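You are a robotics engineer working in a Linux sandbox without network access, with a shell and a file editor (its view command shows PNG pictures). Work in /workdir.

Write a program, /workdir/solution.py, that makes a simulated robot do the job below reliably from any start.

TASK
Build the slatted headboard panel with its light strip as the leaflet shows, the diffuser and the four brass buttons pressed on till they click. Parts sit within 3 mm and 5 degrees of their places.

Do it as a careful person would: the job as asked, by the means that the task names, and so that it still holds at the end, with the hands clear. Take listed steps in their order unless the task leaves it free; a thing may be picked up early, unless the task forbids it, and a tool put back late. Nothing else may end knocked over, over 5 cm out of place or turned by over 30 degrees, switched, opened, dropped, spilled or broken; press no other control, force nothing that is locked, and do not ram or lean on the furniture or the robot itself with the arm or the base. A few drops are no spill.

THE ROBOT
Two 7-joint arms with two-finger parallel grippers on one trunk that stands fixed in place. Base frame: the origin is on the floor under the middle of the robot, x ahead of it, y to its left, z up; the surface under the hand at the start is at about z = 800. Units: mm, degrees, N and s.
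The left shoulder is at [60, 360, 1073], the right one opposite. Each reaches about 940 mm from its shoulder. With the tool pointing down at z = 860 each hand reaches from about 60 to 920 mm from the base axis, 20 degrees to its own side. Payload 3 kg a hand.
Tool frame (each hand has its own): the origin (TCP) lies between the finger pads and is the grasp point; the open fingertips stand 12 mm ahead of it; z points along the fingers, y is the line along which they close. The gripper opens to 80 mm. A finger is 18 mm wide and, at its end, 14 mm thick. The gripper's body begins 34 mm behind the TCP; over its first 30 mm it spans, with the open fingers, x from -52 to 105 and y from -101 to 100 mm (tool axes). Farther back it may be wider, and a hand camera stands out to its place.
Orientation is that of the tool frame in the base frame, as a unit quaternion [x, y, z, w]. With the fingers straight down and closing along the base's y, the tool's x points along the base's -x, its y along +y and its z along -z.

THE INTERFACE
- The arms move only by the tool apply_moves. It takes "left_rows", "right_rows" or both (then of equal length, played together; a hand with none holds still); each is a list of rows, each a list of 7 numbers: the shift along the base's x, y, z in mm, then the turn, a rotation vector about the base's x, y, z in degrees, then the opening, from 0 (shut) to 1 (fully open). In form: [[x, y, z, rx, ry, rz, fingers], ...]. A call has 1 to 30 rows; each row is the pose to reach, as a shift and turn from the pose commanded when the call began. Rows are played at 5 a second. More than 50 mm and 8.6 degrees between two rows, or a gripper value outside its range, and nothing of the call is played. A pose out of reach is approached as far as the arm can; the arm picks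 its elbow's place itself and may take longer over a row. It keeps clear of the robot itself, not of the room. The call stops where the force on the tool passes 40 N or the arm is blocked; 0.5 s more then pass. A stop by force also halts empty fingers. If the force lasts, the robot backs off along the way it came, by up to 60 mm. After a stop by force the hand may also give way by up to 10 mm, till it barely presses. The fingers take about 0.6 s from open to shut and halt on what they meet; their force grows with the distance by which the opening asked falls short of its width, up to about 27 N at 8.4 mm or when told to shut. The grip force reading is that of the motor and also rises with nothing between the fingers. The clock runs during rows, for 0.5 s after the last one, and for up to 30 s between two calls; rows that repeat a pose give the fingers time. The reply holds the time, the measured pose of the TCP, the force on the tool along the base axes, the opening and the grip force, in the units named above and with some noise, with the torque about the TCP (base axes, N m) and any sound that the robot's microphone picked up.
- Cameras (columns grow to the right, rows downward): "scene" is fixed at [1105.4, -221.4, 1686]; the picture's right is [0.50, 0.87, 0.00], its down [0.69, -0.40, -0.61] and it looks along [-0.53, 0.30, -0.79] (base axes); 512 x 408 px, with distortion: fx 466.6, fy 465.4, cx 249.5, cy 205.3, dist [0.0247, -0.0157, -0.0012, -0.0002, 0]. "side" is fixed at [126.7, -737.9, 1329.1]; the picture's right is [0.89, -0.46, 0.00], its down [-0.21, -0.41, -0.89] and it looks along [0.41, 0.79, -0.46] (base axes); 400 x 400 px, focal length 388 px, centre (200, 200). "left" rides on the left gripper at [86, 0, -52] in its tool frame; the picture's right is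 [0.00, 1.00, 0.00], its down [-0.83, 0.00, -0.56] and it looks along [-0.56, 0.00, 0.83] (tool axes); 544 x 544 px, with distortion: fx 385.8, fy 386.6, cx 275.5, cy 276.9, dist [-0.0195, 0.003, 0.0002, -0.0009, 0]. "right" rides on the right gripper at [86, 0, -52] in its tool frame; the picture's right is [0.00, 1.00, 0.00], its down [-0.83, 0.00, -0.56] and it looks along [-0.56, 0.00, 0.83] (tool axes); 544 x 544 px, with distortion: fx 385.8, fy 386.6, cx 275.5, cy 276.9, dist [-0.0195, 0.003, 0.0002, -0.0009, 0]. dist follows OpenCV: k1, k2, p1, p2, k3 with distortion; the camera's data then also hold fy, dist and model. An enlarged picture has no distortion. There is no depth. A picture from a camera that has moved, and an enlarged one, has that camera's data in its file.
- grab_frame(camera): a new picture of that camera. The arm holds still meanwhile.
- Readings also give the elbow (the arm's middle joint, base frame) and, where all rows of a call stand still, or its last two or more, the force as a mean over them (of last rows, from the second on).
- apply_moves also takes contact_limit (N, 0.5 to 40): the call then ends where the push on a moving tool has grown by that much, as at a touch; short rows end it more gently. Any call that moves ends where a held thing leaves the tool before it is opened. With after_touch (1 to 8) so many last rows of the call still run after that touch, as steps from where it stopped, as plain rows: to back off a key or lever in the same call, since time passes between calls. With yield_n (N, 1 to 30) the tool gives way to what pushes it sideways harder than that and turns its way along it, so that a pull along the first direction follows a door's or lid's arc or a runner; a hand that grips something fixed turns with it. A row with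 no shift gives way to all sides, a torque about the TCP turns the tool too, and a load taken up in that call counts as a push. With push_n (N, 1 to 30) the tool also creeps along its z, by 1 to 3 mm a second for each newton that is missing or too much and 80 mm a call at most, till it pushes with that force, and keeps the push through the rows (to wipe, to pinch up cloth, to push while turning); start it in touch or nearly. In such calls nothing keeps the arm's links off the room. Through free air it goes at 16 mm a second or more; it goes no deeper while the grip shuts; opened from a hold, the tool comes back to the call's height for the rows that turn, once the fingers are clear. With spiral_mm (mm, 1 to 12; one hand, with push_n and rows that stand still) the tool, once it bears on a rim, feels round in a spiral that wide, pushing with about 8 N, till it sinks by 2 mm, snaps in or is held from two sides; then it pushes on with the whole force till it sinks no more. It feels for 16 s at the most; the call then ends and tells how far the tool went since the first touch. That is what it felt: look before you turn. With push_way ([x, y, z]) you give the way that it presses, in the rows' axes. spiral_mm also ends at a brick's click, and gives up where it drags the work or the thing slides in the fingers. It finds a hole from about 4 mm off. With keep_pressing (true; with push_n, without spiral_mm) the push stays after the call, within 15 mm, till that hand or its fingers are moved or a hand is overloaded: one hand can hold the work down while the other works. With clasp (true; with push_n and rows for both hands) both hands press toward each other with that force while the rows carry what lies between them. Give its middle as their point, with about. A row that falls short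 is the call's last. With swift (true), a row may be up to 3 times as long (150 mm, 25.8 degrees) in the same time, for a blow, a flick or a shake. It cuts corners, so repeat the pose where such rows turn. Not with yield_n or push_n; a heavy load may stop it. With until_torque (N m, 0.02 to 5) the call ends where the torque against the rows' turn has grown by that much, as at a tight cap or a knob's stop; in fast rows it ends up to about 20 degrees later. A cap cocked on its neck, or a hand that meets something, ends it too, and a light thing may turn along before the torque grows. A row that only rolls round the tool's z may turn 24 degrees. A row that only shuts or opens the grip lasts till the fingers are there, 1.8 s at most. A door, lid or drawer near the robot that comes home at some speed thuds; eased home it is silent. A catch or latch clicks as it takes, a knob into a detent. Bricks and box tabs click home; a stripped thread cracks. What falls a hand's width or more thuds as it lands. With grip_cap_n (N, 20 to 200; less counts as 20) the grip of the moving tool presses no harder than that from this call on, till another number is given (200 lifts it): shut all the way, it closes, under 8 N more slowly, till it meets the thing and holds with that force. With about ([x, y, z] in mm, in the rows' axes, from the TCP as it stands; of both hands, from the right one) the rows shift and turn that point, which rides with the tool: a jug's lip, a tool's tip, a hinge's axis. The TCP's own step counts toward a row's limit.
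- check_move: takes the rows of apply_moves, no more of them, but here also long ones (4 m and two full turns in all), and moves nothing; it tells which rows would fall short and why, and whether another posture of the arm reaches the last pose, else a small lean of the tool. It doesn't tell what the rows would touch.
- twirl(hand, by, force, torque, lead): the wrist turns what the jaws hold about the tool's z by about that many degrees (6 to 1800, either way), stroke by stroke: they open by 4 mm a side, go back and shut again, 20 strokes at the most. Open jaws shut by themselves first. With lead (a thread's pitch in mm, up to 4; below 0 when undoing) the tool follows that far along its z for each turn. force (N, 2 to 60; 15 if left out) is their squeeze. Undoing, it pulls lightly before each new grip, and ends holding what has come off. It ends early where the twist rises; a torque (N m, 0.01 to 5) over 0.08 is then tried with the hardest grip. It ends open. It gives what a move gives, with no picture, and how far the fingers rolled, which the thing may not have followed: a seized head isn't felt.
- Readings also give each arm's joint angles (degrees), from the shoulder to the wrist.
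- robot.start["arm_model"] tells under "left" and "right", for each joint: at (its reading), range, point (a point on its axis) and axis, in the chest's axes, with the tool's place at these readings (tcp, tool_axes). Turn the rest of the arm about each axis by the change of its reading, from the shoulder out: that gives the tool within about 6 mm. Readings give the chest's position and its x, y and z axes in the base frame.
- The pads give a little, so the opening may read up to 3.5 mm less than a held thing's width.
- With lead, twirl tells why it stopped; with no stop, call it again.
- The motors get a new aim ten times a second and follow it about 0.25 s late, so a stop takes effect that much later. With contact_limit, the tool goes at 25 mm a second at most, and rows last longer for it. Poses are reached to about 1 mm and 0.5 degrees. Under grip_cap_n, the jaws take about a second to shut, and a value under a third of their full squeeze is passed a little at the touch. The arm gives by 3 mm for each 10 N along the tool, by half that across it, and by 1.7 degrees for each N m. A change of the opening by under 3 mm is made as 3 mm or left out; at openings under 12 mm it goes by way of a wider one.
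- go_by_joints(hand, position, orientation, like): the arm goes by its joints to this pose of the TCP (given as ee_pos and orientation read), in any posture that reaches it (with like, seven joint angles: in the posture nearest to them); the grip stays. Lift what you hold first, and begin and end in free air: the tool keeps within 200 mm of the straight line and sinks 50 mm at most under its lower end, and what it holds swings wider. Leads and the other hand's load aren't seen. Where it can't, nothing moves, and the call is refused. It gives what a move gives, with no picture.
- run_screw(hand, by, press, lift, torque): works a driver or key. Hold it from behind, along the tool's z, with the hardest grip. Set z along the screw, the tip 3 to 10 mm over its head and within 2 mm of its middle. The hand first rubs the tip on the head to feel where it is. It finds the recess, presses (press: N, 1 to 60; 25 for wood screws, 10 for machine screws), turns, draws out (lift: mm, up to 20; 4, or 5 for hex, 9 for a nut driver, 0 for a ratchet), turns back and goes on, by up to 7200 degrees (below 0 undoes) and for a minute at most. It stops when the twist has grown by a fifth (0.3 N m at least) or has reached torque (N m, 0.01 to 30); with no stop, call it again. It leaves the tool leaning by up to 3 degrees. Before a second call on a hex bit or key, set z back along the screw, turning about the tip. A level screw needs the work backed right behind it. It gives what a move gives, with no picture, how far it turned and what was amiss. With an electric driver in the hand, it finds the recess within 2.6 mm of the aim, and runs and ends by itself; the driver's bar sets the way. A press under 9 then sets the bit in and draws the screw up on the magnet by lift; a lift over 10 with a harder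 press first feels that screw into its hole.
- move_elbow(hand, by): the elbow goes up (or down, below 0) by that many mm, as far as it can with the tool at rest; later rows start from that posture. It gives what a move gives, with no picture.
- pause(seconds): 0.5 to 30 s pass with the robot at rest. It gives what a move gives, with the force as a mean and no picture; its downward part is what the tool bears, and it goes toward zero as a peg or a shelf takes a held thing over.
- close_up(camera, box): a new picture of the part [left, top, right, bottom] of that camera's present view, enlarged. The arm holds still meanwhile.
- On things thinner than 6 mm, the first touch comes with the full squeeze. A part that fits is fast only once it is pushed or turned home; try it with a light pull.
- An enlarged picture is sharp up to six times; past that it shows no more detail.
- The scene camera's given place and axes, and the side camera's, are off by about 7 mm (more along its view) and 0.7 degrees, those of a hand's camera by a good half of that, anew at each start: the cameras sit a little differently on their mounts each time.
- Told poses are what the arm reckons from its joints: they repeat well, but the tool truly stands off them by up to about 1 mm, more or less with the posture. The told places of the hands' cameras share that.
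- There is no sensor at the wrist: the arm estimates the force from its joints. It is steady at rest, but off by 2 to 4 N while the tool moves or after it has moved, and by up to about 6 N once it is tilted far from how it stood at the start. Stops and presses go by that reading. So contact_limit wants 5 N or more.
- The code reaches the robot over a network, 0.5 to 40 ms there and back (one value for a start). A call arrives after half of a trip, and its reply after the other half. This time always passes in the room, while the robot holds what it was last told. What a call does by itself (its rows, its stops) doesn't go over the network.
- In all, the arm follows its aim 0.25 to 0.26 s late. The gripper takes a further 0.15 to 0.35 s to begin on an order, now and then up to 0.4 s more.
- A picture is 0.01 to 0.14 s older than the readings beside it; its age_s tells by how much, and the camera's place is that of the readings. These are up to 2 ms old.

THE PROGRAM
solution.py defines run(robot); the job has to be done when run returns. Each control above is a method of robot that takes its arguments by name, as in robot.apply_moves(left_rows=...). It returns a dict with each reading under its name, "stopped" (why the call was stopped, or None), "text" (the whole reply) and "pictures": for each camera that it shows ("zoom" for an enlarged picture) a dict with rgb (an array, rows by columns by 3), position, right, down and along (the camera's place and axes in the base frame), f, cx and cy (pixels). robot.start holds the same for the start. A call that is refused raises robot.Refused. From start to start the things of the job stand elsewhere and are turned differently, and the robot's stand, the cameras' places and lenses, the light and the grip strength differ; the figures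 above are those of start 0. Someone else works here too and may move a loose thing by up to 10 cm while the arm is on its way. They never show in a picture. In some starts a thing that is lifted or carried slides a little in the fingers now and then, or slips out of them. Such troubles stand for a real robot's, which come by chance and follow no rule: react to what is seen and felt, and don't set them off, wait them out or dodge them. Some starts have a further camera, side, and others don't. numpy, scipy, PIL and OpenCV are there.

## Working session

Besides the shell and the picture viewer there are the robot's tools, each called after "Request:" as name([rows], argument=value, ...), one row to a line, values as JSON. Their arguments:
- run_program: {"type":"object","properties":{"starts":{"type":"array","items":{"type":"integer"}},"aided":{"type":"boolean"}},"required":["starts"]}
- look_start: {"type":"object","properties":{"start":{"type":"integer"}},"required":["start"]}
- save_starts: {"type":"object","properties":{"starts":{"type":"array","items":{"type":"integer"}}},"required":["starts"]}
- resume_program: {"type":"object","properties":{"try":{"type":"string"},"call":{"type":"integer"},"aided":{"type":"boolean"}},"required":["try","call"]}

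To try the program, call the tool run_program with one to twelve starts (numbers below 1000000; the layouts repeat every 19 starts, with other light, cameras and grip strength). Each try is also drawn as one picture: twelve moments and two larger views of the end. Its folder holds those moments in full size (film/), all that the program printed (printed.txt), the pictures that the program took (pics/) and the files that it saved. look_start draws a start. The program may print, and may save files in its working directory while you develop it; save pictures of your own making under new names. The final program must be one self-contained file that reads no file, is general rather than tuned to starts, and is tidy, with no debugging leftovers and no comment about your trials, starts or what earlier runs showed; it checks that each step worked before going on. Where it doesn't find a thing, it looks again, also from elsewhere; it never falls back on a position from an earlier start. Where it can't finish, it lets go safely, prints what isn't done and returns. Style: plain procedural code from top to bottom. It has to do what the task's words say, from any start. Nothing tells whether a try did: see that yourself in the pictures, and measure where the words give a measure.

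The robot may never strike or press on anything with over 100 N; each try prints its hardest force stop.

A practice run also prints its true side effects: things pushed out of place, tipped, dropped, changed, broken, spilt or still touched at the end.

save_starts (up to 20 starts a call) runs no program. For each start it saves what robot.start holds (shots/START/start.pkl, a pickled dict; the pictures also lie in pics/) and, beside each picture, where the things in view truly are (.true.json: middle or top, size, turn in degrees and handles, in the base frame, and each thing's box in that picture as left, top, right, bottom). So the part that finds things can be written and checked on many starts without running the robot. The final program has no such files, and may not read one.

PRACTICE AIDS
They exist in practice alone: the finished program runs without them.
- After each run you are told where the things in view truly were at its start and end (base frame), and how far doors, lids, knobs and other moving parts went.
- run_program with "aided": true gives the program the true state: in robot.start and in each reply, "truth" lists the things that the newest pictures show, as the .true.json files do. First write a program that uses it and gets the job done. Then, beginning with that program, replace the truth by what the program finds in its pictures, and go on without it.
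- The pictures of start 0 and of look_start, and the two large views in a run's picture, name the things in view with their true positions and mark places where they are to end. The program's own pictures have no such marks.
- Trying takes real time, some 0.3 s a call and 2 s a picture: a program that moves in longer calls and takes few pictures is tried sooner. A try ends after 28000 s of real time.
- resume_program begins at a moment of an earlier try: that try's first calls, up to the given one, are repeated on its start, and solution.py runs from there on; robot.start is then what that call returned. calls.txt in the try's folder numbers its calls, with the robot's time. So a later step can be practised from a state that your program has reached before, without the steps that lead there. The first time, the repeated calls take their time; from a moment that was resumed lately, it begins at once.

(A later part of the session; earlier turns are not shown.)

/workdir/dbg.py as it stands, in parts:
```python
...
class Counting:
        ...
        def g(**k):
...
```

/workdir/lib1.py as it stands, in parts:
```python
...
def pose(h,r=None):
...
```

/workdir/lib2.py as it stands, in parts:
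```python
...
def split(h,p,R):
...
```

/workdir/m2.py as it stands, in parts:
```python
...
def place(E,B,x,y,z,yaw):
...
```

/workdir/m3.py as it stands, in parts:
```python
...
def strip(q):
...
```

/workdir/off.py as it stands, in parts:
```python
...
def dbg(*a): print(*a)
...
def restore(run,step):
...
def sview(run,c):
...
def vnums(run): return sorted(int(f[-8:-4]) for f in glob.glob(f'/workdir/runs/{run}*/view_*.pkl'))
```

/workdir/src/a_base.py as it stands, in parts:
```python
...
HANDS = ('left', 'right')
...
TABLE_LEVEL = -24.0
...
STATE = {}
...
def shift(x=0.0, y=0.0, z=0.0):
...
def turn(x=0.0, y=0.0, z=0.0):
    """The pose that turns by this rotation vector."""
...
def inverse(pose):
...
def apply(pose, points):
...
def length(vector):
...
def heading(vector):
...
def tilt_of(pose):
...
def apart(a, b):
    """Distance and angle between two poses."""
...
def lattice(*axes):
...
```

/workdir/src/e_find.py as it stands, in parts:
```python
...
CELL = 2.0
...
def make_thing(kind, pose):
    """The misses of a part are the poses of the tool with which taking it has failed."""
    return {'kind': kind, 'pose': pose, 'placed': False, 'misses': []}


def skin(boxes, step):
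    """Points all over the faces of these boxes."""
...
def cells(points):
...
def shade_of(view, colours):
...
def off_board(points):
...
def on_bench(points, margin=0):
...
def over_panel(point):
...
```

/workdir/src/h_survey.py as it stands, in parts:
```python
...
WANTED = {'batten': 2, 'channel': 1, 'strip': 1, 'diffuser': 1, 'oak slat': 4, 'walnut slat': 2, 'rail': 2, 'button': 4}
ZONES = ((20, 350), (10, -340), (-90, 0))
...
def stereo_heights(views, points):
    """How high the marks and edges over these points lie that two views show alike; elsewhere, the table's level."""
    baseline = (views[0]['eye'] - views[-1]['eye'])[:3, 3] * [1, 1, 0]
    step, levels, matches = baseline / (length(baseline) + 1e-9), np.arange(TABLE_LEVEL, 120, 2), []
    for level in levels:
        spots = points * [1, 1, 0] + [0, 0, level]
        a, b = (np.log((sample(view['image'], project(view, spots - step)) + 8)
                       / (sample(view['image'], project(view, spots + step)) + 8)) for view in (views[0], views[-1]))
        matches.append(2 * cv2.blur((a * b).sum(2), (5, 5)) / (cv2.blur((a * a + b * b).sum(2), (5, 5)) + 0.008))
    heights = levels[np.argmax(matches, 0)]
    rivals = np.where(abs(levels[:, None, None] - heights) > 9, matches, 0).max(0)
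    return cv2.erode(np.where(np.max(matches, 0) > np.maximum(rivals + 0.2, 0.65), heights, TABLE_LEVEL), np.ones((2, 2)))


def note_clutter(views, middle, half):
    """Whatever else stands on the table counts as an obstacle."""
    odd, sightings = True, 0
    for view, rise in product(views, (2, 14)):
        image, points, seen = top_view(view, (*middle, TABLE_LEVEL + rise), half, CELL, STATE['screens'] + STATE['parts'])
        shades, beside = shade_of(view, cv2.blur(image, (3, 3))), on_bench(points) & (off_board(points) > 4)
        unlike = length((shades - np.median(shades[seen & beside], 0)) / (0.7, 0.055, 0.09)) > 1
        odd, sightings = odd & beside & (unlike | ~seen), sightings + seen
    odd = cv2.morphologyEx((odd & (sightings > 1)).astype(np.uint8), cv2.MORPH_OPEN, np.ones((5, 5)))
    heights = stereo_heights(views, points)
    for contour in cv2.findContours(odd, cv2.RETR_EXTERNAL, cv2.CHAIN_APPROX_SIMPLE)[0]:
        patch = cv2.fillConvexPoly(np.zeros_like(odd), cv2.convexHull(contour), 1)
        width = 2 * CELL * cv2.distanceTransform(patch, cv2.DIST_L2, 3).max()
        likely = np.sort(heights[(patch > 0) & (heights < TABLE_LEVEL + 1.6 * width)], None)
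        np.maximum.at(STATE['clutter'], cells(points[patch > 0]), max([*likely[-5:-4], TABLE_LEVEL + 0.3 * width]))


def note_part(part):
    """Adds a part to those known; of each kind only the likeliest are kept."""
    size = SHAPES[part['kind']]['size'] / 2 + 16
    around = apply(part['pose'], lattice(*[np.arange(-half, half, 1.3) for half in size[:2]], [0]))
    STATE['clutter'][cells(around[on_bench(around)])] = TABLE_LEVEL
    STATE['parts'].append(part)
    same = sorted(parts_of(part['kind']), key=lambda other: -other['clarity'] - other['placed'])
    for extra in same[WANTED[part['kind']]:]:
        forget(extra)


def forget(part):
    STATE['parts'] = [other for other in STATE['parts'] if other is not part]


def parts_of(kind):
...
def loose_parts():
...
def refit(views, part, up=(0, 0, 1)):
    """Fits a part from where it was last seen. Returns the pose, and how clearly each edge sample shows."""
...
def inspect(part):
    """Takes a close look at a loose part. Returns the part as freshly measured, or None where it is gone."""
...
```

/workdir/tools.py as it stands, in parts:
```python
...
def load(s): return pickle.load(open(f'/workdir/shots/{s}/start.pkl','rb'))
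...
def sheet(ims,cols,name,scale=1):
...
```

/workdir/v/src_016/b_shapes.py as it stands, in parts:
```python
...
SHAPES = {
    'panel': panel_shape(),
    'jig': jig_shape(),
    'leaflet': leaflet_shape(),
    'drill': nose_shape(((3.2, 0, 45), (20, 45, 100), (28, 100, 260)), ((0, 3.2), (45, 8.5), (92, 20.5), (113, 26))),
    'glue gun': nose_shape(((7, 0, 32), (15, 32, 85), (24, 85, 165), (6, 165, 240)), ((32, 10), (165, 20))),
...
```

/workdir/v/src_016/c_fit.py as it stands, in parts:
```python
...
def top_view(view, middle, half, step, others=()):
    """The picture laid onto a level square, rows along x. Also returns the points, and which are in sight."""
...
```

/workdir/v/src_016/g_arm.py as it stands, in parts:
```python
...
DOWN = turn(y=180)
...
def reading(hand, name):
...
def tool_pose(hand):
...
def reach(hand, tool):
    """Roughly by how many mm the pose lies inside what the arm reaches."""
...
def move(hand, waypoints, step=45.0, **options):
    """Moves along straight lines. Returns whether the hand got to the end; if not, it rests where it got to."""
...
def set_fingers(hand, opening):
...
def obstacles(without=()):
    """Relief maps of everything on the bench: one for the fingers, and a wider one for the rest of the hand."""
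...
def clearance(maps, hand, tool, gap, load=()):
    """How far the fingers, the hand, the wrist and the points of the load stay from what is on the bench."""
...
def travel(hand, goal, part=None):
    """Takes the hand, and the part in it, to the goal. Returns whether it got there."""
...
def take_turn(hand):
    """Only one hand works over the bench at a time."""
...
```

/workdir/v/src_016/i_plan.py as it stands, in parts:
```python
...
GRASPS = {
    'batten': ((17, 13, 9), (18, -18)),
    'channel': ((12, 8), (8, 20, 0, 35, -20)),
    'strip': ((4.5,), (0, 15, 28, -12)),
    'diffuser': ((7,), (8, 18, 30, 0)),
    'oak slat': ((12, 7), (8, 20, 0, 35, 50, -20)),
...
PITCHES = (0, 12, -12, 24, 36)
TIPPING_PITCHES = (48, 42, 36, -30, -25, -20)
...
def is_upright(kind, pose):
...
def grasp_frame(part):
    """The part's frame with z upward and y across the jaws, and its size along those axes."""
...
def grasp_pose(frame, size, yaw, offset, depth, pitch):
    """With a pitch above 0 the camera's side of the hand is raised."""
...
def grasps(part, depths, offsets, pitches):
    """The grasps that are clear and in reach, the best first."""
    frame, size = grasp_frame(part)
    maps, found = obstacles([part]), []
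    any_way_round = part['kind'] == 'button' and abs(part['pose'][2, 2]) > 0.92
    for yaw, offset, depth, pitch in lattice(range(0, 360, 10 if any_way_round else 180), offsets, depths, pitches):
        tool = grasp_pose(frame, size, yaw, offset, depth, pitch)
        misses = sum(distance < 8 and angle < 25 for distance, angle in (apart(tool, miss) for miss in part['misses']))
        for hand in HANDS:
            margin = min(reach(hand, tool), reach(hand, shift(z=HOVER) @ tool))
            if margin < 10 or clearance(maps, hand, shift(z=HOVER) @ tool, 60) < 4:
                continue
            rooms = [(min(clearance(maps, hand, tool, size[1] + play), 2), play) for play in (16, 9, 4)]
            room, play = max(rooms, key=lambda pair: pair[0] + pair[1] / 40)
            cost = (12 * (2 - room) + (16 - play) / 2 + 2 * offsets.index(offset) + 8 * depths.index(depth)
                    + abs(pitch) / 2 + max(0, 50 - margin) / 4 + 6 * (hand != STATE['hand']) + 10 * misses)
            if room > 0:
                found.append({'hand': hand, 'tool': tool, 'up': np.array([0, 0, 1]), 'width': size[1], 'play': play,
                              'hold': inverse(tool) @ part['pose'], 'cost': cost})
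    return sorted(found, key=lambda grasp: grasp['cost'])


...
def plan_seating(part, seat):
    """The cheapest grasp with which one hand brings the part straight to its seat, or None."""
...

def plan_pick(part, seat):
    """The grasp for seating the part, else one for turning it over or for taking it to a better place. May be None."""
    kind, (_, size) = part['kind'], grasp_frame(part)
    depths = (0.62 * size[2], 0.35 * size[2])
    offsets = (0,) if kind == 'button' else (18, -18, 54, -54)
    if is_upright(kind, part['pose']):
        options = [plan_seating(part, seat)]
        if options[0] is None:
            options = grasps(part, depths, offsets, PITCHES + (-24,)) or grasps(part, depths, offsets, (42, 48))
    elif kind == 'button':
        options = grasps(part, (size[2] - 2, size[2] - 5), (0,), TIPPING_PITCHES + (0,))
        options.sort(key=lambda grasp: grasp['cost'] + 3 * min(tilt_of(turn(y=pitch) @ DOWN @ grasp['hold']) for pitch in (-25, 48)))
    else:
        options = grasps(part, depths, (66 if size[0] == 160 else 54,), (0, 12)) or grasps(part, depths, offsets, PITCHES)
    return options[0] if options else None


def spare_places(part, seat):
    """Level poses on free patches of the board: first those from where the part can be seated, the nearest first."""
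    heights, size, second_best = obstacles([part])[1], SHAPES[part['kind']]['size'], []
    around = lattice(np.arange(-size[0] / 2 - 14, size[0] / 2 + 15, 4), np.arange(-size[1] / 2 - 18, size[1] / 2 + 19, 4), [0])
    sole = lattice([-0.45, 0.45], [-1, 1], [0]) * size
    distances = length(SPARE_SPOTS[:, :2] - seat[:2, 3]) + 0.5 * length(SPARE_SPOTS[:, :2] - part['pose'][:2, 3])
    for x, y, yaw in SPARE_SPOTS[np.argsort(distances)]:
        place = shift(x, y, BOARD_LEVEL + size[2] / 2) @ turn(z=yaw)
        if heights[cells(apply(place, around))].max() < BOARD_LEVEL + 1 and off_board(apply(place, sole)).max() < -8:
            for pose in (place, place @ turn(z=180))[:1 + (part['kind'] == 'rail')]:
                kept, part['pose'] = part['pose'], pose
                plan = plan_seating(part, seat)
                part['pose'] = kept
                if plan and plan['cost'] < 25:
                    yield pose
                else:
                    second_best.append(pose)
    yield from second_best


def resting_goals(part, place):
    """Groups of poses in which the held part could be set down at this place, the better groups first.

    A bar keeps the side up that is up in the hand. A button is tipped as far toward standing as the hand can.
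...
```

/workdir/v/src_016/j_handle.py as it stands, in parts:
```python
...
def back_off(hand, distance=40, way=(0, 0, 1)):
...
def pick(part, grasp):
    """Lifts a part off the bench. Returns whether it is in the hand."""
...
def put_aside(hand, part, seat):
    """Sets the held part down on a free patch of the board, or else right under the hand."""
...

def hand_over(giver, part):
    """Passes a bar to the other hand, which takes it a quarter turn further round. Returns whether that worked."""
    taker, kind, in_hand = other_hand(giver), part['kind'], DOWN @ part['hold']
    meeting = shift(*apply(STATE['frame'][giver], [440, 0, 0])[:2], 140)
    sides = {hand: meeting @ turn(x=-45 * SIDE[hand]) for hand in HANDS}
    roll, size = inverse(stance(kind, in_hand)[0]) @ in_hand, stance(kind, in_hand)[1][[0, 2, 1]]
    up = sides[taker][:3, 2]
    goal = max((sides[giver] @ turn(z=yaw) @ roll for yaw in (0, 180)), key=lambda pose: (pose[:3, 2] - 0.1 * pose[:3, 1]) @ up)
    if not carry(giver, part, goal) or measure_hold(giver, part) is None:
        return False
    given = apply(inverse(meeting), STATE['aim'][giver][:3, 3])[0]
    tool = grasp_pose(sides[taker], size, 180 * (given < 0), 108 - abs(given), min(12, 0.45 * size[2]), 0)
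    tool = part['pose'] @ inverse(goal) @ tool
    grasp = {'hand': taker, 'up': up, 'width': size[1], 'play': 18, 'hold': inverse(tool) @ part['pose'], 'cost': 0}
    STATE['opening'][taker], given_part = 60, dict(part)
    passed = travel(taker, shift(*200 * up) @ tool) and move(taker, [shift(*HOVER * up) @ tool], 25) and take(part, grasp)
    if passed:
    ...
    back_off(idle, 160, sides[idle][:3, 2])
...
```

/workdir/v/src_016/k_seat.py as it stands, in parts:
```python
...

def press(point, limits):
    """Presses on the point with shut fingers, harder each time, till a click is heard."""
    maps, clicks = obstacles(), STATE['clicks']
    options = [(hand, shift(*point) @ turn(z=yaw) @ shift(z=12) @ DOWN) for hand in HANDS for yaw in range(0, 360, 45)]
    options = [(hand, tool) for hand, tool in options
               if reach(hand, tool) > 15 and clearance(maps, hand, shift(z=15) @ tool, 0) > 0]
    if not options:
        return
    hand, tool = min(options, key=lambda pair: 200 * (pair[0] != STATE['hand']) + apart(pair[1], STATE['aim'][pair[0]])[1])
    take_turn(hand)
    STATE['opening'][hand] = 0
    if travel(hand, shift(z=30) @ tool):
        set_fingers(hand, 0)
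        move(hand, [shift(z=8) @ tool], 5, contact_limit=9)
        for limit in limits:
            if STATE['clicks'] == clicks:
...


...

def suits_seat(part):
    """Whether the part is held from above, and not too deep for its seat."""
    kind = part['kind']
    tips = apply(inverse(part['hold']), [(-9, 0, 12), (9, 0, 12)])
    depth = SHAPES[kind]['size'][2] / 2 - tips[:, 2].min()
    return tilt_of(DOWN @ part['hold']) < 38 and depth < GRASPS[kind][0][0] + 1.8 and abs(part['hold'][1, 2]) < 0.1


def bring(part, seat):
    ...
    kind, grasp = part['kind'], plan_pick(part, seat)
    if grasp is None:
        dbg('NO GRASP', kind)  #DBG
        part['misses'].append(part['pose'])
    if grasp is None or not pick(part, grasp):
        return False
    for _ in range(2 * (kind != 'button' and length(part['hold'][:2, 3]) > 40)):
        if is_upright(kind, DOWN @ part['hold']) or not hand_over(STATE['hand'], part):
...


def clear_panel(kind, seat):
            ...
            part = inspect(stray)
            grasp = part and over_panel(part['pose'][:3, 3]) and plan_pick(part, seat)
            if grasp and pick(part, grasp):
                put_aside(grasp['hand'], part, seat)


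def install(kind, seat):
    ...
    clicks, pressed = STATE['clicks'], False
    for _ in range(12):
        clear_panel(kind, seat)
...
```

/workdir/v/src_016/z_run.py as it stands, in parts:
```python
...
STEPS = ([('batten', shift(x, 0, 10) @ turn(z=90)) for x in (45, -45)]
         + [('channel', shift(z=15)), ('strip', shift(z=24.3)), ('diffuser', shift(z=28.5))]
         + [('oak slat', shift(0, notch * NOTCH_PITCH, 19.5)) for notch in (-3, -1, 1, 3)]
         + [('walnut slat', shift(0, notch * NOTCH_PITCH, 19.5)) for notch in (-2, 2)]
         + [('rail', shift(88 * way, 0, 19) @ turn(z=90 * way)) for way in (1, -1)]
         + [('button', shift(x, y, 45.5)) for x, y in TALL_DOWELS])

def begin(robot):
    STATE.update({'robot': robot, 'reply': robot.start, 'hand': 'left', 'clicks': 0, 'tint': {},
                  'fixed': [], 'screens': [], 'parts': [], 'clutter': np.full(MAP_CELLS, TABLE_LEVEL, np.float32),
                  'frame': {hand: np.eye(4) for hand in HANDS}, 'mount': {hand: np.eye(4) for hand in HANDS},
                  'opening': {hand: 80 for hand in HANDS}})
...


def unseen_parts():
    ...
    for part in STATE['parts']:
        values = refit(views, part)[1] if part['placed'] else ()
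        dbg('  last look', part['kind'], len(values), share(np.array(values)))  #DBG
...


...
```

View /workdir/v/a.png

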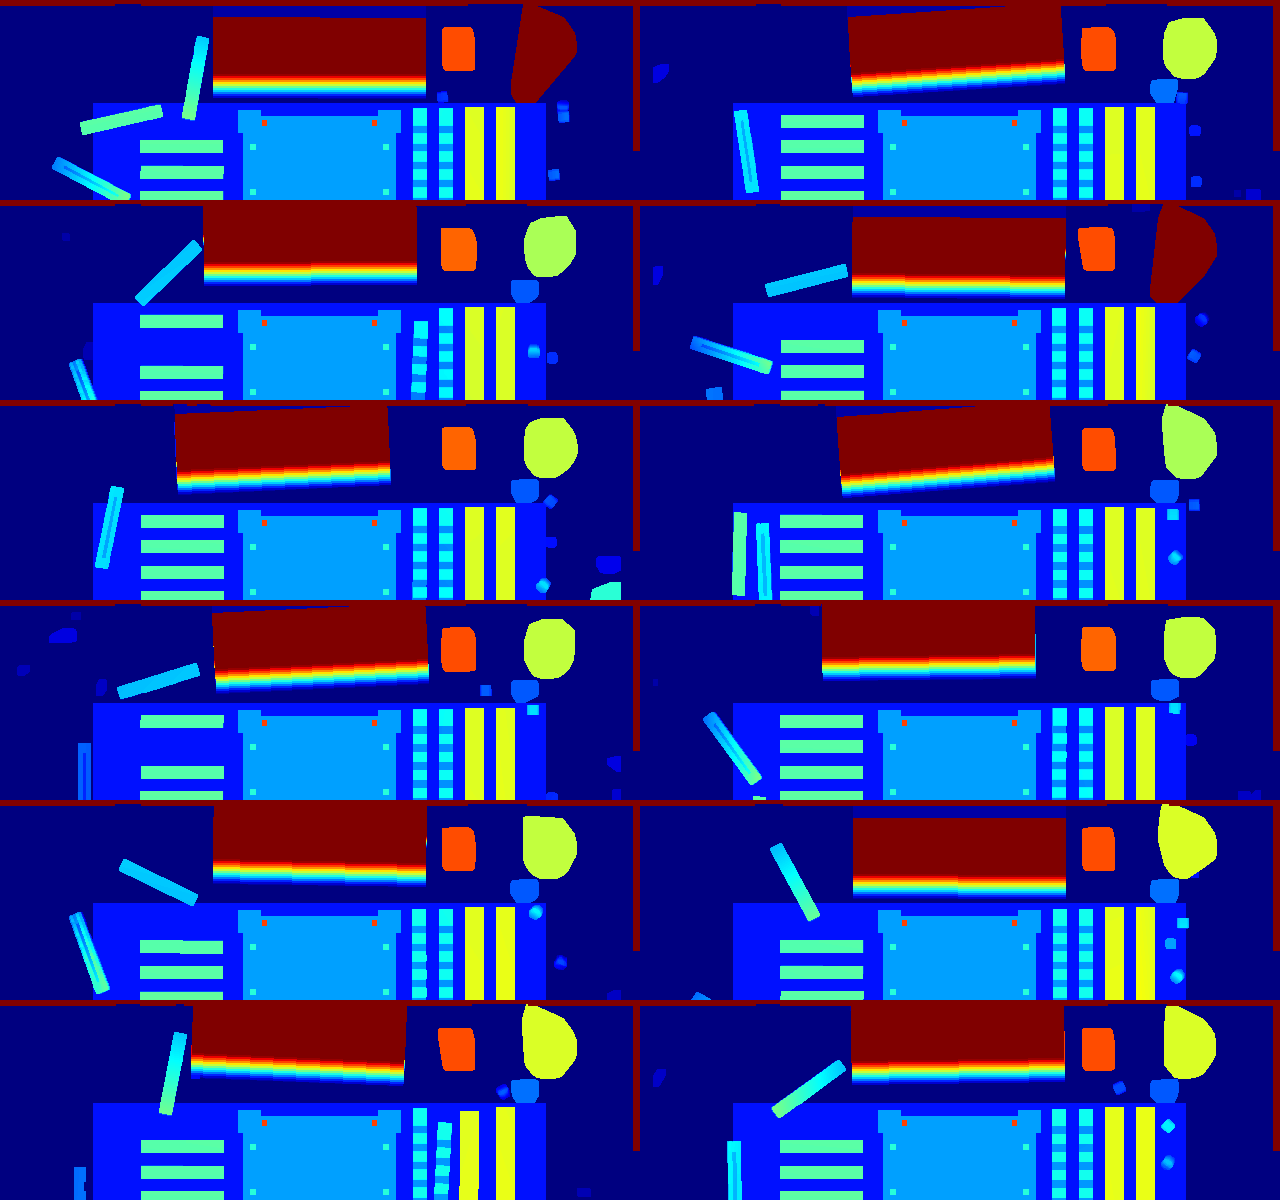

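```bash
cd /workdir; export OMP_NUM_THREADS=1; cat > t20.py <<'E'
from off import *
ims=[]
for run in ['016_start%d'%s for s in (58,65,71,62)]:
    restore(run,0); N=vnums(run); n=[k for k in N if 35<k<50]; views=[sview(run,k) for k in n[2:4]]
    middle,half=np.add(ZONES[1],(80,0)),260; U=[]
    for view, rise in product(views, (2, 14)):
        image, points, seen = top_view(view, (*middle, TABLE_LEVEL + rise), half, CELL, STATE['screens'] + STATE['parts'])
        shades, beside = shade_of(view, cv2.blur(image, (3, 3))), on_bench(points) & (off_board(points) > 4)
        U.append(np.where(seen,length((shades - np.median(shades[seen & beside], 0)) / (0.7, 0.055, 0.09)),9))
    u=np.min(U,0)*beside
    f=lambda im: cv2.resize(im[140:245,30:135][::-1,::-1],None,fx=3,fy=3,interpolation=0)
    ims.append(f(cv2.applyColorMap(np.clip(u*100,0,255).astype(np.uint8),cv2.COLORMAP_JET)[:,:,::-1]))
    ims.append(f(np.clip(image,0,255).astype(np.uint8)))
sheet(ims,4,'v/a.png')
E
python t20.py
```

```text
(no output)
```

View /workdir/v/a.png

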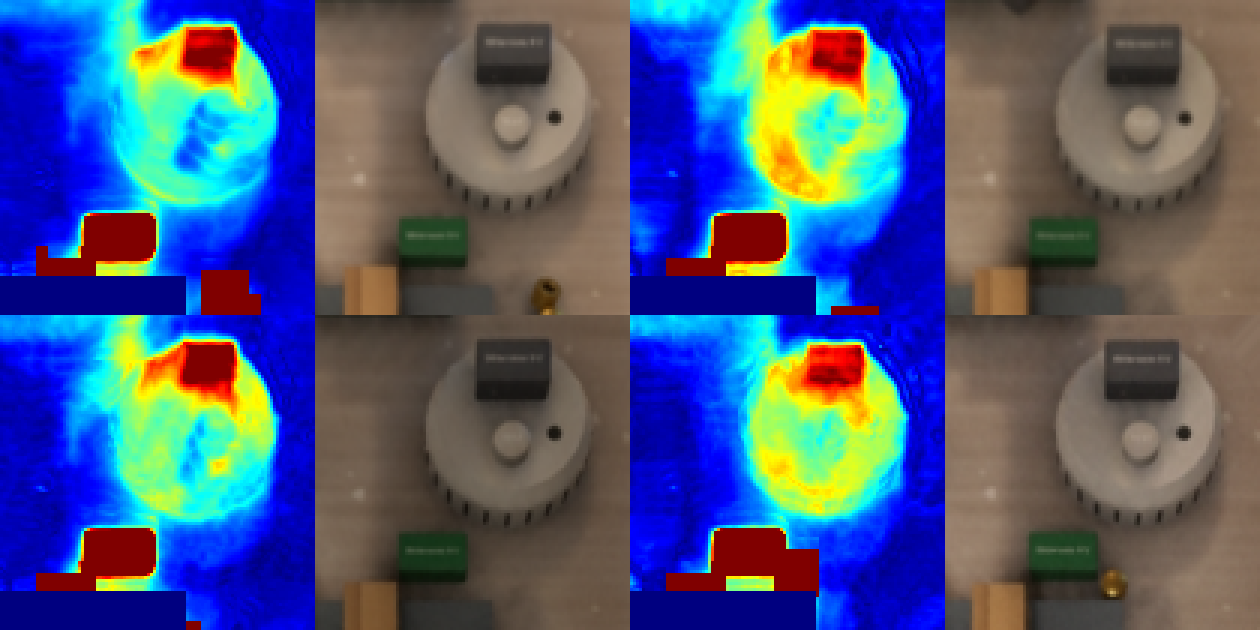

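```bash
cd /workdir; export OMP_NUM_THREADS=1; python - <<'E'
s=open('src/h_survey.py').read()
i=s.index('def note_clutter'); j=s.index('def note_part')
s=s[:i]+'''def note_clutter(views, middle, half):
    """Whatever else stands on the table counts as an obstacle: first what stands out clearly, then wide, faint patches."""
    unlike = np.inf
    for view, rise in product(views, (2, 14)):
        image, points, seen = top_view(view, (*middle, TABLE_LEVEL + rise), half, CELL, STATE['screens'] + STATE['parts'])
        shades, beside = shade_of(view, cv2.blur(image, (3, 3))), on_bench(points) & (off_board(points) > 4)
        change = length((shades - np.median(shades[seen & beside], 0)) / (0.7, 0.055, 0.09))
        unlike = np.minimum(unlike, np.where(seen, change, np.inf) * np.where(beside, 1, np.nan))
    heights, free = stereo_heights(views, points), np.isfinite(unlike)
    for limit, least in ((2.2, 5), (0.9, 9)):
        odd = cv2.morphologyEx((free & (unlike > limit)).astype(np.uint8), cv2.MORPH_OPEN, np.ones((least, least)))
        free &= odd == 0
        for contour in cv2.findContours(odd, cv2.RETR_EXTERNAL, cv2.CHAIN_APPROX_SIMPLE)[0]:
            patch = cv2.fillConvexPoly(np.zeros_like(odd), cv2.convexHull(contour), 1)
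            width = 2 * CELL * cv2.distanceTransform(patch, cv2.DIST_L2, 3).max()
            likely = np.sort(heights[(patch > 0) & (heights < TABLE_LEVEL + 1.8 * width)])
            np.maximum.at(STATE['clutter'], cells(points[patch > 0]), max([*likely[-5:-4], TABLE_LEVEL]))


'''+s[j:]
s=s.replace('np.arange(TABLE_LEVEL, 120, 2)','np.arange(TABLE_LEVEL, 80, 2)')
open('src/h_survey.py','w').write(s)
E
sed -i 's/ims.append(im\[220:420,130:770\].*/ims.append(im[290:420,140:350][::-1,::-1])/; s/sheet(ims,2,.*/sheet(ims,3,"v\/a.png",2)/' t19.py; python t19.py > /dev/null
```

```text
(no output)
```

View /workdir/v/a.png

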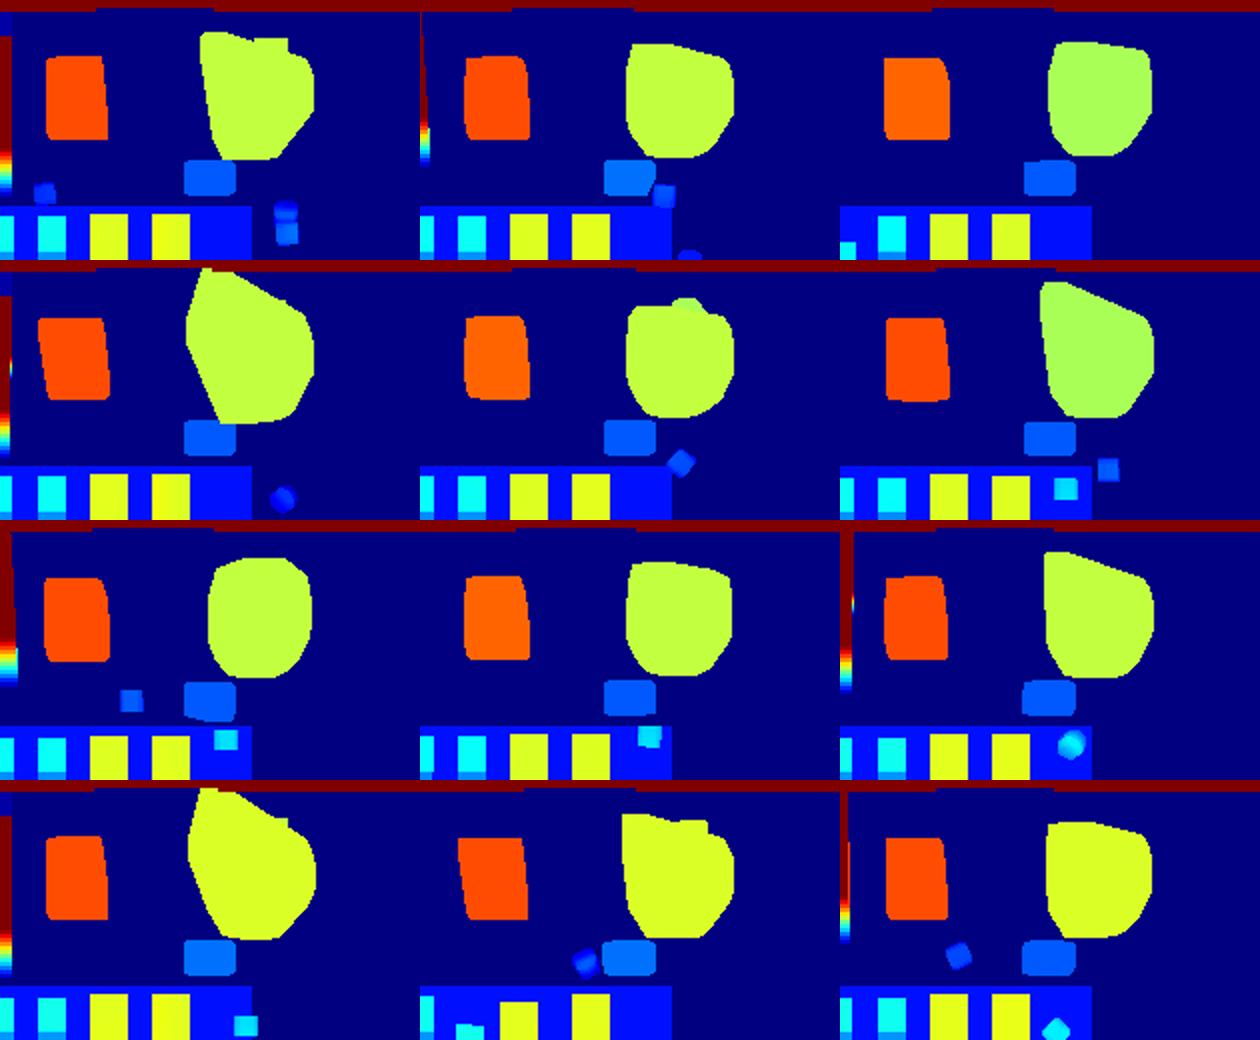

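```bash
cd /workdir; export OMP_NUM_THREADS=1; cat > ed.py <<'E'
def sub(f,a,b,n=1):
    s=open('/workdir/src/'+f).read(); assert s.count(a)>=1,(f,a); open('/workdir/src/'+f,'w').write(s.replace(a,b) if n==0 else s.replace(a,b,n))
def func(f,name,new):
    """replace a top-level function"""
    import re
    s=open('/workdir/src/'+f).read(); i=s.index('def '+name+'('); m=re.search(r'\n\n\n(?=\S)|\n*\Z',s[i:]); j=i+m.start()
    open('/workdir/src/'+f,'w').write(s[:i]+new.strip('\n')+s[j:])
E
python - <<'E'
from ed import *
func('h_survey.py','note_part','''
def note_part(part):
    """Adds a part to those known, and takes it out of the clutter. Of each kind only the likeliest are kept."""
    row, column = cells(part['pose'][:3, 3])
    if abs(STATE['clutter'][row, column] - part['pose'][2, 3] - 10) < 12:
        cv2.floodFill(STATE['clutter'], None, (int(column), int(row)), TABLE_LEVEL)
    size = SHAPES[part['kind']]['size'] / 2 + 3
    around = apply(part['pose'], lattice(*[np.arange(-half, half, 1.3) for half in size[:2]], [0]))
    STATE['clutter'][cells(around[on_bench(around)])] = TABLE_LEVEL
    STATE['parts'].append(part)
    same = sorted(parts_of(part['kind']), key=lambda other: -other['clarity'] - other['placed'])
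    for extra in same[WANTED[part['kind']]:]:
        forget(extra)
''')
func('i_plan.py','plan_pick','''
def plan_pick(part, seat):
    """The grasp for seating the part, else one for turning it over or for taking it to a better place. May be None."""
    kind, (_, size) = part['kind'], grasp_frame(part)
    offsets = tuple(dict.fromkeys(way * min(span, size[0] / 2 - 9) for span in (18, 54, 90, 126) for way in (1, -1)))
    if is_upright(kind, part['pose']):
        options = [plan_seating(part, seat)]
        if options[0] is None:
            depths = GRASPS[kind][0]
            options = grasps(part, depths, offsets, PITCHES + (-24,)) or grasps(part, depths[:1], offsets, (42, 48))
    elif kind == 'button':
        options = grasps(part, (size[2] - 2, size[2] - 5), offsets, TIPPING_PITCHES + (0,))
        options.sort(key=lambda grasp: grasp['cost'] + 3 * min(tilt_of(turn(y=pitch) @ DOWN @ grasp['hold']) for pitch in (-25, 48)))
    else:
        depths = (0.62 * size[2], 0.35 * size[2])
        options = (grasps(part, depths, (66 if size[0] == 160 else 54,), (0, 12))
                   or grasps(part, depths, offsets, PITCHES + (-24,)))
    return options[0] if options else None


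def supposing(part, pose, plan, seat):
    """What this way of planning gives if the part lay in that pose."""
    kept, part['pose'] = part['pose'], pose
    grasp = plan(part, seat)
    part['pose'] = kept
    return grasp


def find_blocker(part, seat):
    """A loose neighbour that keeps the fingers from the part and can itself be taken, or None."""
    known, points = STATE['parts'], apply(part['pose'], skin(SHAPES[part['kind']]['boxes'], 20))
    for other in loose_parts():
        gap = (abs(apply(inverse(other['pose']), points)) - SHAPES[other['kind']]['size'] / 2).max(1).min()
        if other is not part and gap < 100:
            forget(other)
            freed = plan_pick(part, seat)
            STATE['parts'] = known
            if freed and plan_pick(other, seat):
                return other
    return None


def fingertip_poses(points, maps):
    """The hands, with their poses, that can set shut fingers on one of these points."""
    tools = [shift(*point) @ turn(z=yaw) @ shift(z=12) @ DOWN for point in points for yaw in range(0, 360, 15)]
    return [(hand, tool) for hand in HANDS for tool in tools if reach(hand, tool) > 15 and clearance(maps, hand, tool, 0) > 0]


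def plan_slide(part, seat):
    """Hand, pose and way for drawing the part by its top to where it can be taken, or None."""
    (frame, size), maps = grasp_frame(part), obstacles([part])
    sole = apply(frame, lattice(np.linspace(-1, 1, 21), (-1, 1), (-1,)) * (size / 2 - [4, 4, 0]))
    floor, best, best_cost = np.minimum(maps[0][cells(sole)], sole[:, 2]), None, np.inf
    touches = fingertip_poses(apply(frame, lattice((0, -0.25, 0.25), (0, -0.25, 0.25), (0.5,)) * size), maps)
    for distance, yaw in lattice((25, 50), range(0, 360, 20)):
        way = apply(turn(z=yaw), [distance, 0, 0])
        steps = [share * way for share in np.linspace(8 / distance, 1, 8)]
        if best_cost < 20 or any(abs(maps[0][cells(sole + step)] - floor).max() > 3 for step in steps):
            continue
        touch = next(((hand, tool) for hand, tool in touches if reach(hand, shift(*way) @ tool) > 15
                      and all(clearance(maps, hand, shift(*step) @ tool, 0) > 0 for step in steps)), None)
        grasp = touch and supposing(part, shift(*way) @ part['pose'], plan_pick, seat)
        if grasp and grasp['cost'] < best_cost:
            best, best_cost = (*touch, way), grasp['cost']
    return best
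''')
sub('i_plan.py','''                kept, part['pose'] = part['pose'], pose
                plan = plan_seating(part, seat)
                part['pose'] = kept
''','''                plan = supposing(part, pose, plan_seating, seat)
''')
sub('i_plan.py',"[share * way for share in","[done * way for done in")
sub('i_plan.py','''        tool = grasp_pose(frame, size, yaw, offset, depth, pitch)
        misses''','''        if part['kind'] == 'button' and depth < 7 + abs(pitch) / 12:  # the pads would meet only its dome
            continue
        tool = grasp_pose(frame, size, yaw, offset, depth, pitch)
        misses''')
sub('j_handle.py','def hand_over(','''def touch_down(hand, tool):
    """Brings shut fingers down to just over this pose. Returns whether they got near it."""
    take_turn(hand)
    STATE['opening'][hand] = 0
    if not travel(hand, shift(z=30) @ tool):
        return False
    set_fingers(hand, 0)
    move(hand, [shift(z=8) @ tool], 5, contact_limit=9)
    return True


def slide(part, hand, tool, way):
    """Draws a part along the bench with a light push on its top."""
    if touch_down(hand, tool):
        if not move(hand, [shift(z=-5) @ tool], 1.5, contact_limit=6):
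            dbg('SLIDE', part['kind'], way, 'touch', tool_pose(hand)[2, 3] - tool[2, 3], reading(hand, 'force'))  #DBG
            pressing = shift(z=-1.2) @ STATE['aim'][hand]
            move(hand, [pressing, shift(*way) @ pressing], 3, contact_limit=15)
            dbg('  slid', (tool_pose(hand) - tool)[:3, 3], reading(hand, 'force'))  #DBG
            part.update(pose=shift(*(tool_pose(hand) - tool)[:2, 3]) @ part['pose'], misses=[])
        back_off(hand, 30)


def move_aside(part, seat):
    """Takes a part that is in the way to a free patch of the board."""
    grasp = plan_pick(part, seat)
    if grasp and pick(part, grasp):
        put_aside(grasp['hand'], part, seat)


def make_room(part, seat):
    """For a part that the fingers can't get round: takes a neighbour away, or slides it into the open."""
    blocker = not part['misses'] and find_blocker(part, seat)
    plan = not blocker and plan_slide(part, seat)
    dbg('MAKE ROOM', part['kind'], blocker and blocker['kind'], plan and plan[2])  #DBG
    part['misses'].append(part['pose'])
    if plan:
        slide(part, *plan)
    blocker = blocker and inspect(blocker)
    if blocker:
        move_aside(blocker, seat)


def hand_over(''')
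func('k_seat.py','press','''
def press(point, limits):
    """Presses on the point with shut fingers, harder each time, till a click is heard."""
    clicks, options = STATE['clicks'], fingertip_poses([point + [0, 0, 15]], obstacles())
    if not options:
        return
    hand, tool = min(options, key=lambda pair: 200 * (pair[0] != STATE['hand']) + apart(pair[1], STATE['aim'][pair[0]])[1])
    tool = shift(z=-15) @ tool
    if touch_down(hand, tool):
        for limit in limits:
            if STATE['clicks'] == clicks:
                move(hand, [shift(z=-14) @ tool], 2, contact_limit=limit)
                dbg('  press', limit, tool_pose(hand)[2, 3] - 12 - point[2], reading(hand, 'force'))  #DBG
        back_off(hand)
''')
E
cat > t21.py <<'E'
from off import *
import sys
for run,kind in (('016_start62','button'),('016_start66','button'),('016_start63','walnut slat'),('016_start75','button'),('016_start67','batten'),('016_start69','rail')):
    restore(run,99 if kind!='rail' else 11)
    STATE['clutter'],STATE['screens'][0]['pose']=pickle.load(open('v/clutter_%s.pkl'%run[-2:],'rb'))
    part=[p for p in loose_parts() if p['kind']==kind][0]; part['misses']=[]; forget(part); note_part(part)
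    seat=[s for k,s in STEPS if k==kind][-1]
    t=time.time(); g=plan_pick(part,seat); 
    print(run,part['pose'][:3,3],g and (g['hand'],round(g['cost']),g['play'],g['hold'][:3,3],round(tilt_of(DOWN@g['hold']))),round(time.time()-t,1))
    t=time.time(); b=find_blocker(part,seat); print('   blocker',b and b['kind'],round(time.time()-t,1))
    t=time.time(); p=plan_slide(part,seat); print('   slide',p and (p[0],p[1][:3,3],round(heading(p[1][:,0])),p[2]),round(time.time()-t,1))
E
python t21.py
```

```text
016_start62 [ 141.49 -444.17  -15.78] None 1.4
   blocker None 0.0
   slide ('right', array([ 141.49, -444.17,    3.73]), -150, array([ -4.34, -24.62,   0.  ])) 1.0
016_start66 [ 159.88 -464.65  -15.14] ('right', 6, 4, array([-0.  ,  0.  ,  8.51]), 1) 1.0
   blocker None 0.0
   slide ('right', array([ 159.88, -464.65,    4.38]), -150, array([ -4.34, -24.62,   0.  ])) 6.8
016_start63 [185.12 305.24  -3.48] ('left', 20, 16, array([-60.13,   0.  ,  44.42]), 24) 0.4
   blocker None 0.0
   slide None 0.2
016_start75 [ 153.46 -367.32  -16.27] None 2.0
   blocker None 0.0
   slide ('right', array([ 153.46, -367.32,    3.26]), -120, array([25.,  0.,  0.])) 1.1
016_start67 [ -28.88 -253.22   -0.83] ('right', 14, 16, array([126.,   0.,   5.]), 0) 1.8
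   blocker rail 1.9
   slide ('left', array([ -28.85, -253.27,   21.17]), 75, array([12.5 , 21.65,  0.  ])) 0.7
016_start69 [ -28.31 -372.08    7.47] ('right', 0, 16, array([-40.,   0.,  19.]), 0) 0.1
   blocker rail 0.3
   slide ('left', array([ -28.32, -372.17,   38.47]), 180, array([-23.49,   8.55,   0.  ])) 4.2
```

```bash
cd /workdir; export OMP_NUM_THREADS=1; python - <<'E'
from ed import *
func('j_handle.py','make_room','''
def make_room(part, seat):
    """For a part that the fingers can't get round: takes a neighbour away, or slides it into the open."""
    blocker = find_blocker(part, seat)
    plan = not blocker and plan_slide(part, seat)
    dbg('MAKE ROOM', part['kind'], blocker and blocker['kind'], plan and plan[2])  #DBG
    part['misses'].append(part['pose'])
    if plan:
        slide(part, *plan)
    blocker = blocker and inspect(blocker)
    if blocker:
        move_aside(blocker, seat)
''')
func('i_plan.py','find_blocker','''
def find_blocker(part, seat):
    """A loose neighbour without which the part is much easier to take, and that can itself be taken; or None."""
    known, points = STATE['parts'], apply(part['pose'], skin(SHAPES[part['kind']]['boxes'], 20))
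    grasp = plan_pick(part, seat)
    for other in loose_parts():
        gap = (abs(apply(inverse(other['pose']), points)) - SHAPES[other['kind']]['size'] / 2).max(1).min()
        if other is not part and gap < 100 and len(other['misses']) < 2:
            forget(other)
            freed = plan_pick(part, seat)
            STATE['parts'] = known
            if freed and (grasp is None or freed['cost'] < grasp['cost'] - 5) and plan_pick(other, seat):
                return other
    return None
''')
sub('e_find.py','"""The misses of a part are the poses of the tool with which taking it has failed."""','"""The misses of a part are the poses at which taking it has failed."""')
sub('k_seat.py','''    if grasp is None:
        dbg('NO GRASP', kind)  #DBG
        part['misses'].append(part['pose'])
    if grasp is None or not pick(part, grasp):
        return False
''','''    if grasp is None or len(part['misses']) % 4 == 3:
        make_room(part, seat)
        return False
    if not pick(part, grasp):
        return False
''')
sub('k_seat.py','''            grasp = part and over_panel(part['pose'][:3, 3]) and plan_pick(part, seat)
            if grasp and pick(part, grasp):
                put_aside(grasp['hand'], part, seat)
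''','''            if part and over_panel(part['pose'][:3, 3]):
                move_aside(part, seat)
''')
func('k_seat.py','suits_seat','''
def suits_seat(part):
    """Whether the part is held from above, near its middle, and not too deep for its seat."""
    kind, tool = part['kind'], inverse(part['hold'])
    depth = SHAPES[kind]['size'][2] / 2 - apply(tool, [(-9, 0, 12), (9, 0, 12)])[:, 2].min()
    return (tilt_of(DOWN @ part['hold']) < 38 and abs(tool[2, 1]) < 0.1 and abs(tool[0, 3]) < 60
            and depth < GRASPS[kind][0][0] + 1.8)
''')
sub('k_seat.py','for _ in range(12):','for _ in range(16):')
sub('z_run.py',"values = refit(views, part)[1] if part['placed'] else ()","values = refit(views, part)[1] if part['placed'] and part['kind'] not in COVERED else ()")
sub('z_run.py',"\n\n\ndef begin(","\nCOVERED = ('channel', 'strip')\n\n\ndef begin(")
E
cat > patch.py <<'E'
from off import *
import sys
for a in sys.argv[1:]:
    run,step=a.split(':'); f=glob.glob(f'/workdir/runs/{run}*/state_{int(step):02d}.z')[0]
    c,i,d=pickle.loads(zlib.decompress(open(f,'rb').read()))
    d['clutter'],d['screens'][0]['pose']=pickle.load(open('v/clutter_%s.pkl'%run[-2:],'rb'))
    STATE.clear(); STATE.update(d)
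    for p in loose_parts(): p['misses']=[]; forget(p); note_part(p)
    open(f,'wb').write(zlib.compress(pickle.dumps((c,i,dict(STATE)))))
E
python patch.py 016_start62:16 016_start75:16 016_start66:15 016_start67:1 016_start63:10; python build.py resume=016_start62:16
```

```text
resume 016_start62 call 463
```

Request:
resume_program(try="016_start62", call=463)

```text
start 62: the program ran to its end; ended at 919 s after 43 calls; force stops 0; side effects: none; picture: runs/018_start62/film.png
truly, at the start (base frame, mm): notched batten middle [502.0, -120.0, 822.0], turned 0.0 degrees; oak capping rail middle [502.0, -230.0, 831.0], turned 0.0 degrees; notched batten middle [502.0, -173.0, 822.0], turned 0.0 degrees; oak capping rail middle [502.0, -292.0, 831.0], turned 0.0 degrees; walnut slat middle [333.0, 449.0, 825.0], turned 170.0 degrees; oak slat middle [423.0, 355.0, 825.0], turned 0.0 degrees; oak slat middle [474.0, 355.0, 825.0], turned 0.0 degrees; oak slat middle [525.0, 355.0, 825.0], turned 0.0 degrees; walnut slat middle [576.0, 355.0, 825.0], turned 0.0 degrees; oak slat middle [627.0, 355.0, 825.0], turned 0.0 degrees; aluminium light channel middle [567.0, 506.0, 821.0], turned 99.0 degrees; light strip middle [372.0, 168.0, 817.0], turned 0.0 degrees; opal diffuser middle [372.0, -8.0, 816.0], turned 0.0 degrees; brass cover button middle [607.0, -391.0, 807.0], turned -104.0 degrees; brass cover button middle [671.0, -364.0, 807.0], turned -97.0 degrees; brass cover button middle [505.0, -394.0, 807.0], turned 127.0 degrees
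truly, at the end (base frame, mm): notched batten middle [576.0, 79.0, 834.0], turned 90.0 degrees; oak capping rail middle [618.0, 79.0, 843.0], turned 91.0 degrees; notched batten middle [486.0, 79.0, 834.0], turned -90.0 degrees; oak capping rail middle [443.0, 79.0, 843.0], turned -90.0 degrees; oak slat middle [530.0, 188.0, 842.0], turned -90.0 degrees; oak slat middle [531.0, 44.0, 842.0], turned -90.0 degrees; oak slat middle [531.0, -29.0, 842.0], turned -90.0 degrees; walnut slat middle [531.0, 7.0, 842.0], turned 90.0 degrees; oak slat middle [531.0, 115.0, 842.0], turned -90.0 degrees; aluminium light channel middle [531.0, 79.0, 838.0], turned 90.0 degrees; light strip middle [531.0, 79.0, 847.0], turned 90.0 degrees; opal diffuser middle [531.0, 79.0, 852.0], turned 90.0 degrees; brass cover button middle [623.0, -30.0, 870.0], turned 61.0 degrees; brass cover button middle [623.0, 190.0, 870.0], turned 49.0 degrees; brass cover button middle [437.0, 190.0, 870.0], turned 123.0 degrees; brass cover button middle [437.0, -30.0, 870.0], turned -169.0 degrees
```

```bash
cd /workdir; d=$(ls -d runs/017*); echo $d; cut -c1-190 $d/log.txt | grep -v "last look"
```

```text
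ls: cannot access 'runs/017*': No such file or directory
cut: /log.txt: No such file or directory
```

```bash
cd /workdir; cut -c1-190 runs/018*/log.txt | grep -v "last look"; cat runs/018*/printed.txt | tail -5
```

```text
[463] ==== step 16 button cpu 1
[467] inspect button [ 140.8 -444.2  -14.9] yaw 0.0 tilt 0.1 clarity 0.74
[467] MAKE ROOM button None [ -4.34 -24.62   0.  ]
[471] SLIDE button [ -4.34 -24.62   0.  ] touch -1.15 [1.4, 1.7, 1.2]
[472]   slid [ -3.81 -24.42  -1.35] [0.5, 1.6, 3.0]
[477] inspect button [ 137.5 -465.7  -15.4] yaw 0.0 tilt 0.6 clarity 0.83
[479] pick button right cost 6.77 play 16 hold [ 1.13 -0.   10.11] pitch 11.7 fix [ 0.37 -1.12 -0.36] 0.0 support 0.78 43
[482]   miss [-0.33  0.11  0.12]
[483]   gap 16.9
[486]   hold change [ 0.11 -1.36 -1.59] [-0.57 -0.54 -0.  ] merit 0.85 1.2
[486]   assembly [ 0.36 -0.08  0.67] 0.41 0.65
[491]   hover miss [-0.04  0.38]
[492]   lowered [0.24 0.04 8.28] [0.0, 1.0, 0.5] True
[493]   FELT [1.31 2.51 0.69] [0.0, -0.2, 2.7] [' first touch: [0.7, 2.2, -7.4]']
[500]   SOUND ['heard: snap']
[500]   press 16 0.66 [1.8, -0.3, 0.9]
[506] ==== step 17 end cpu 13
```

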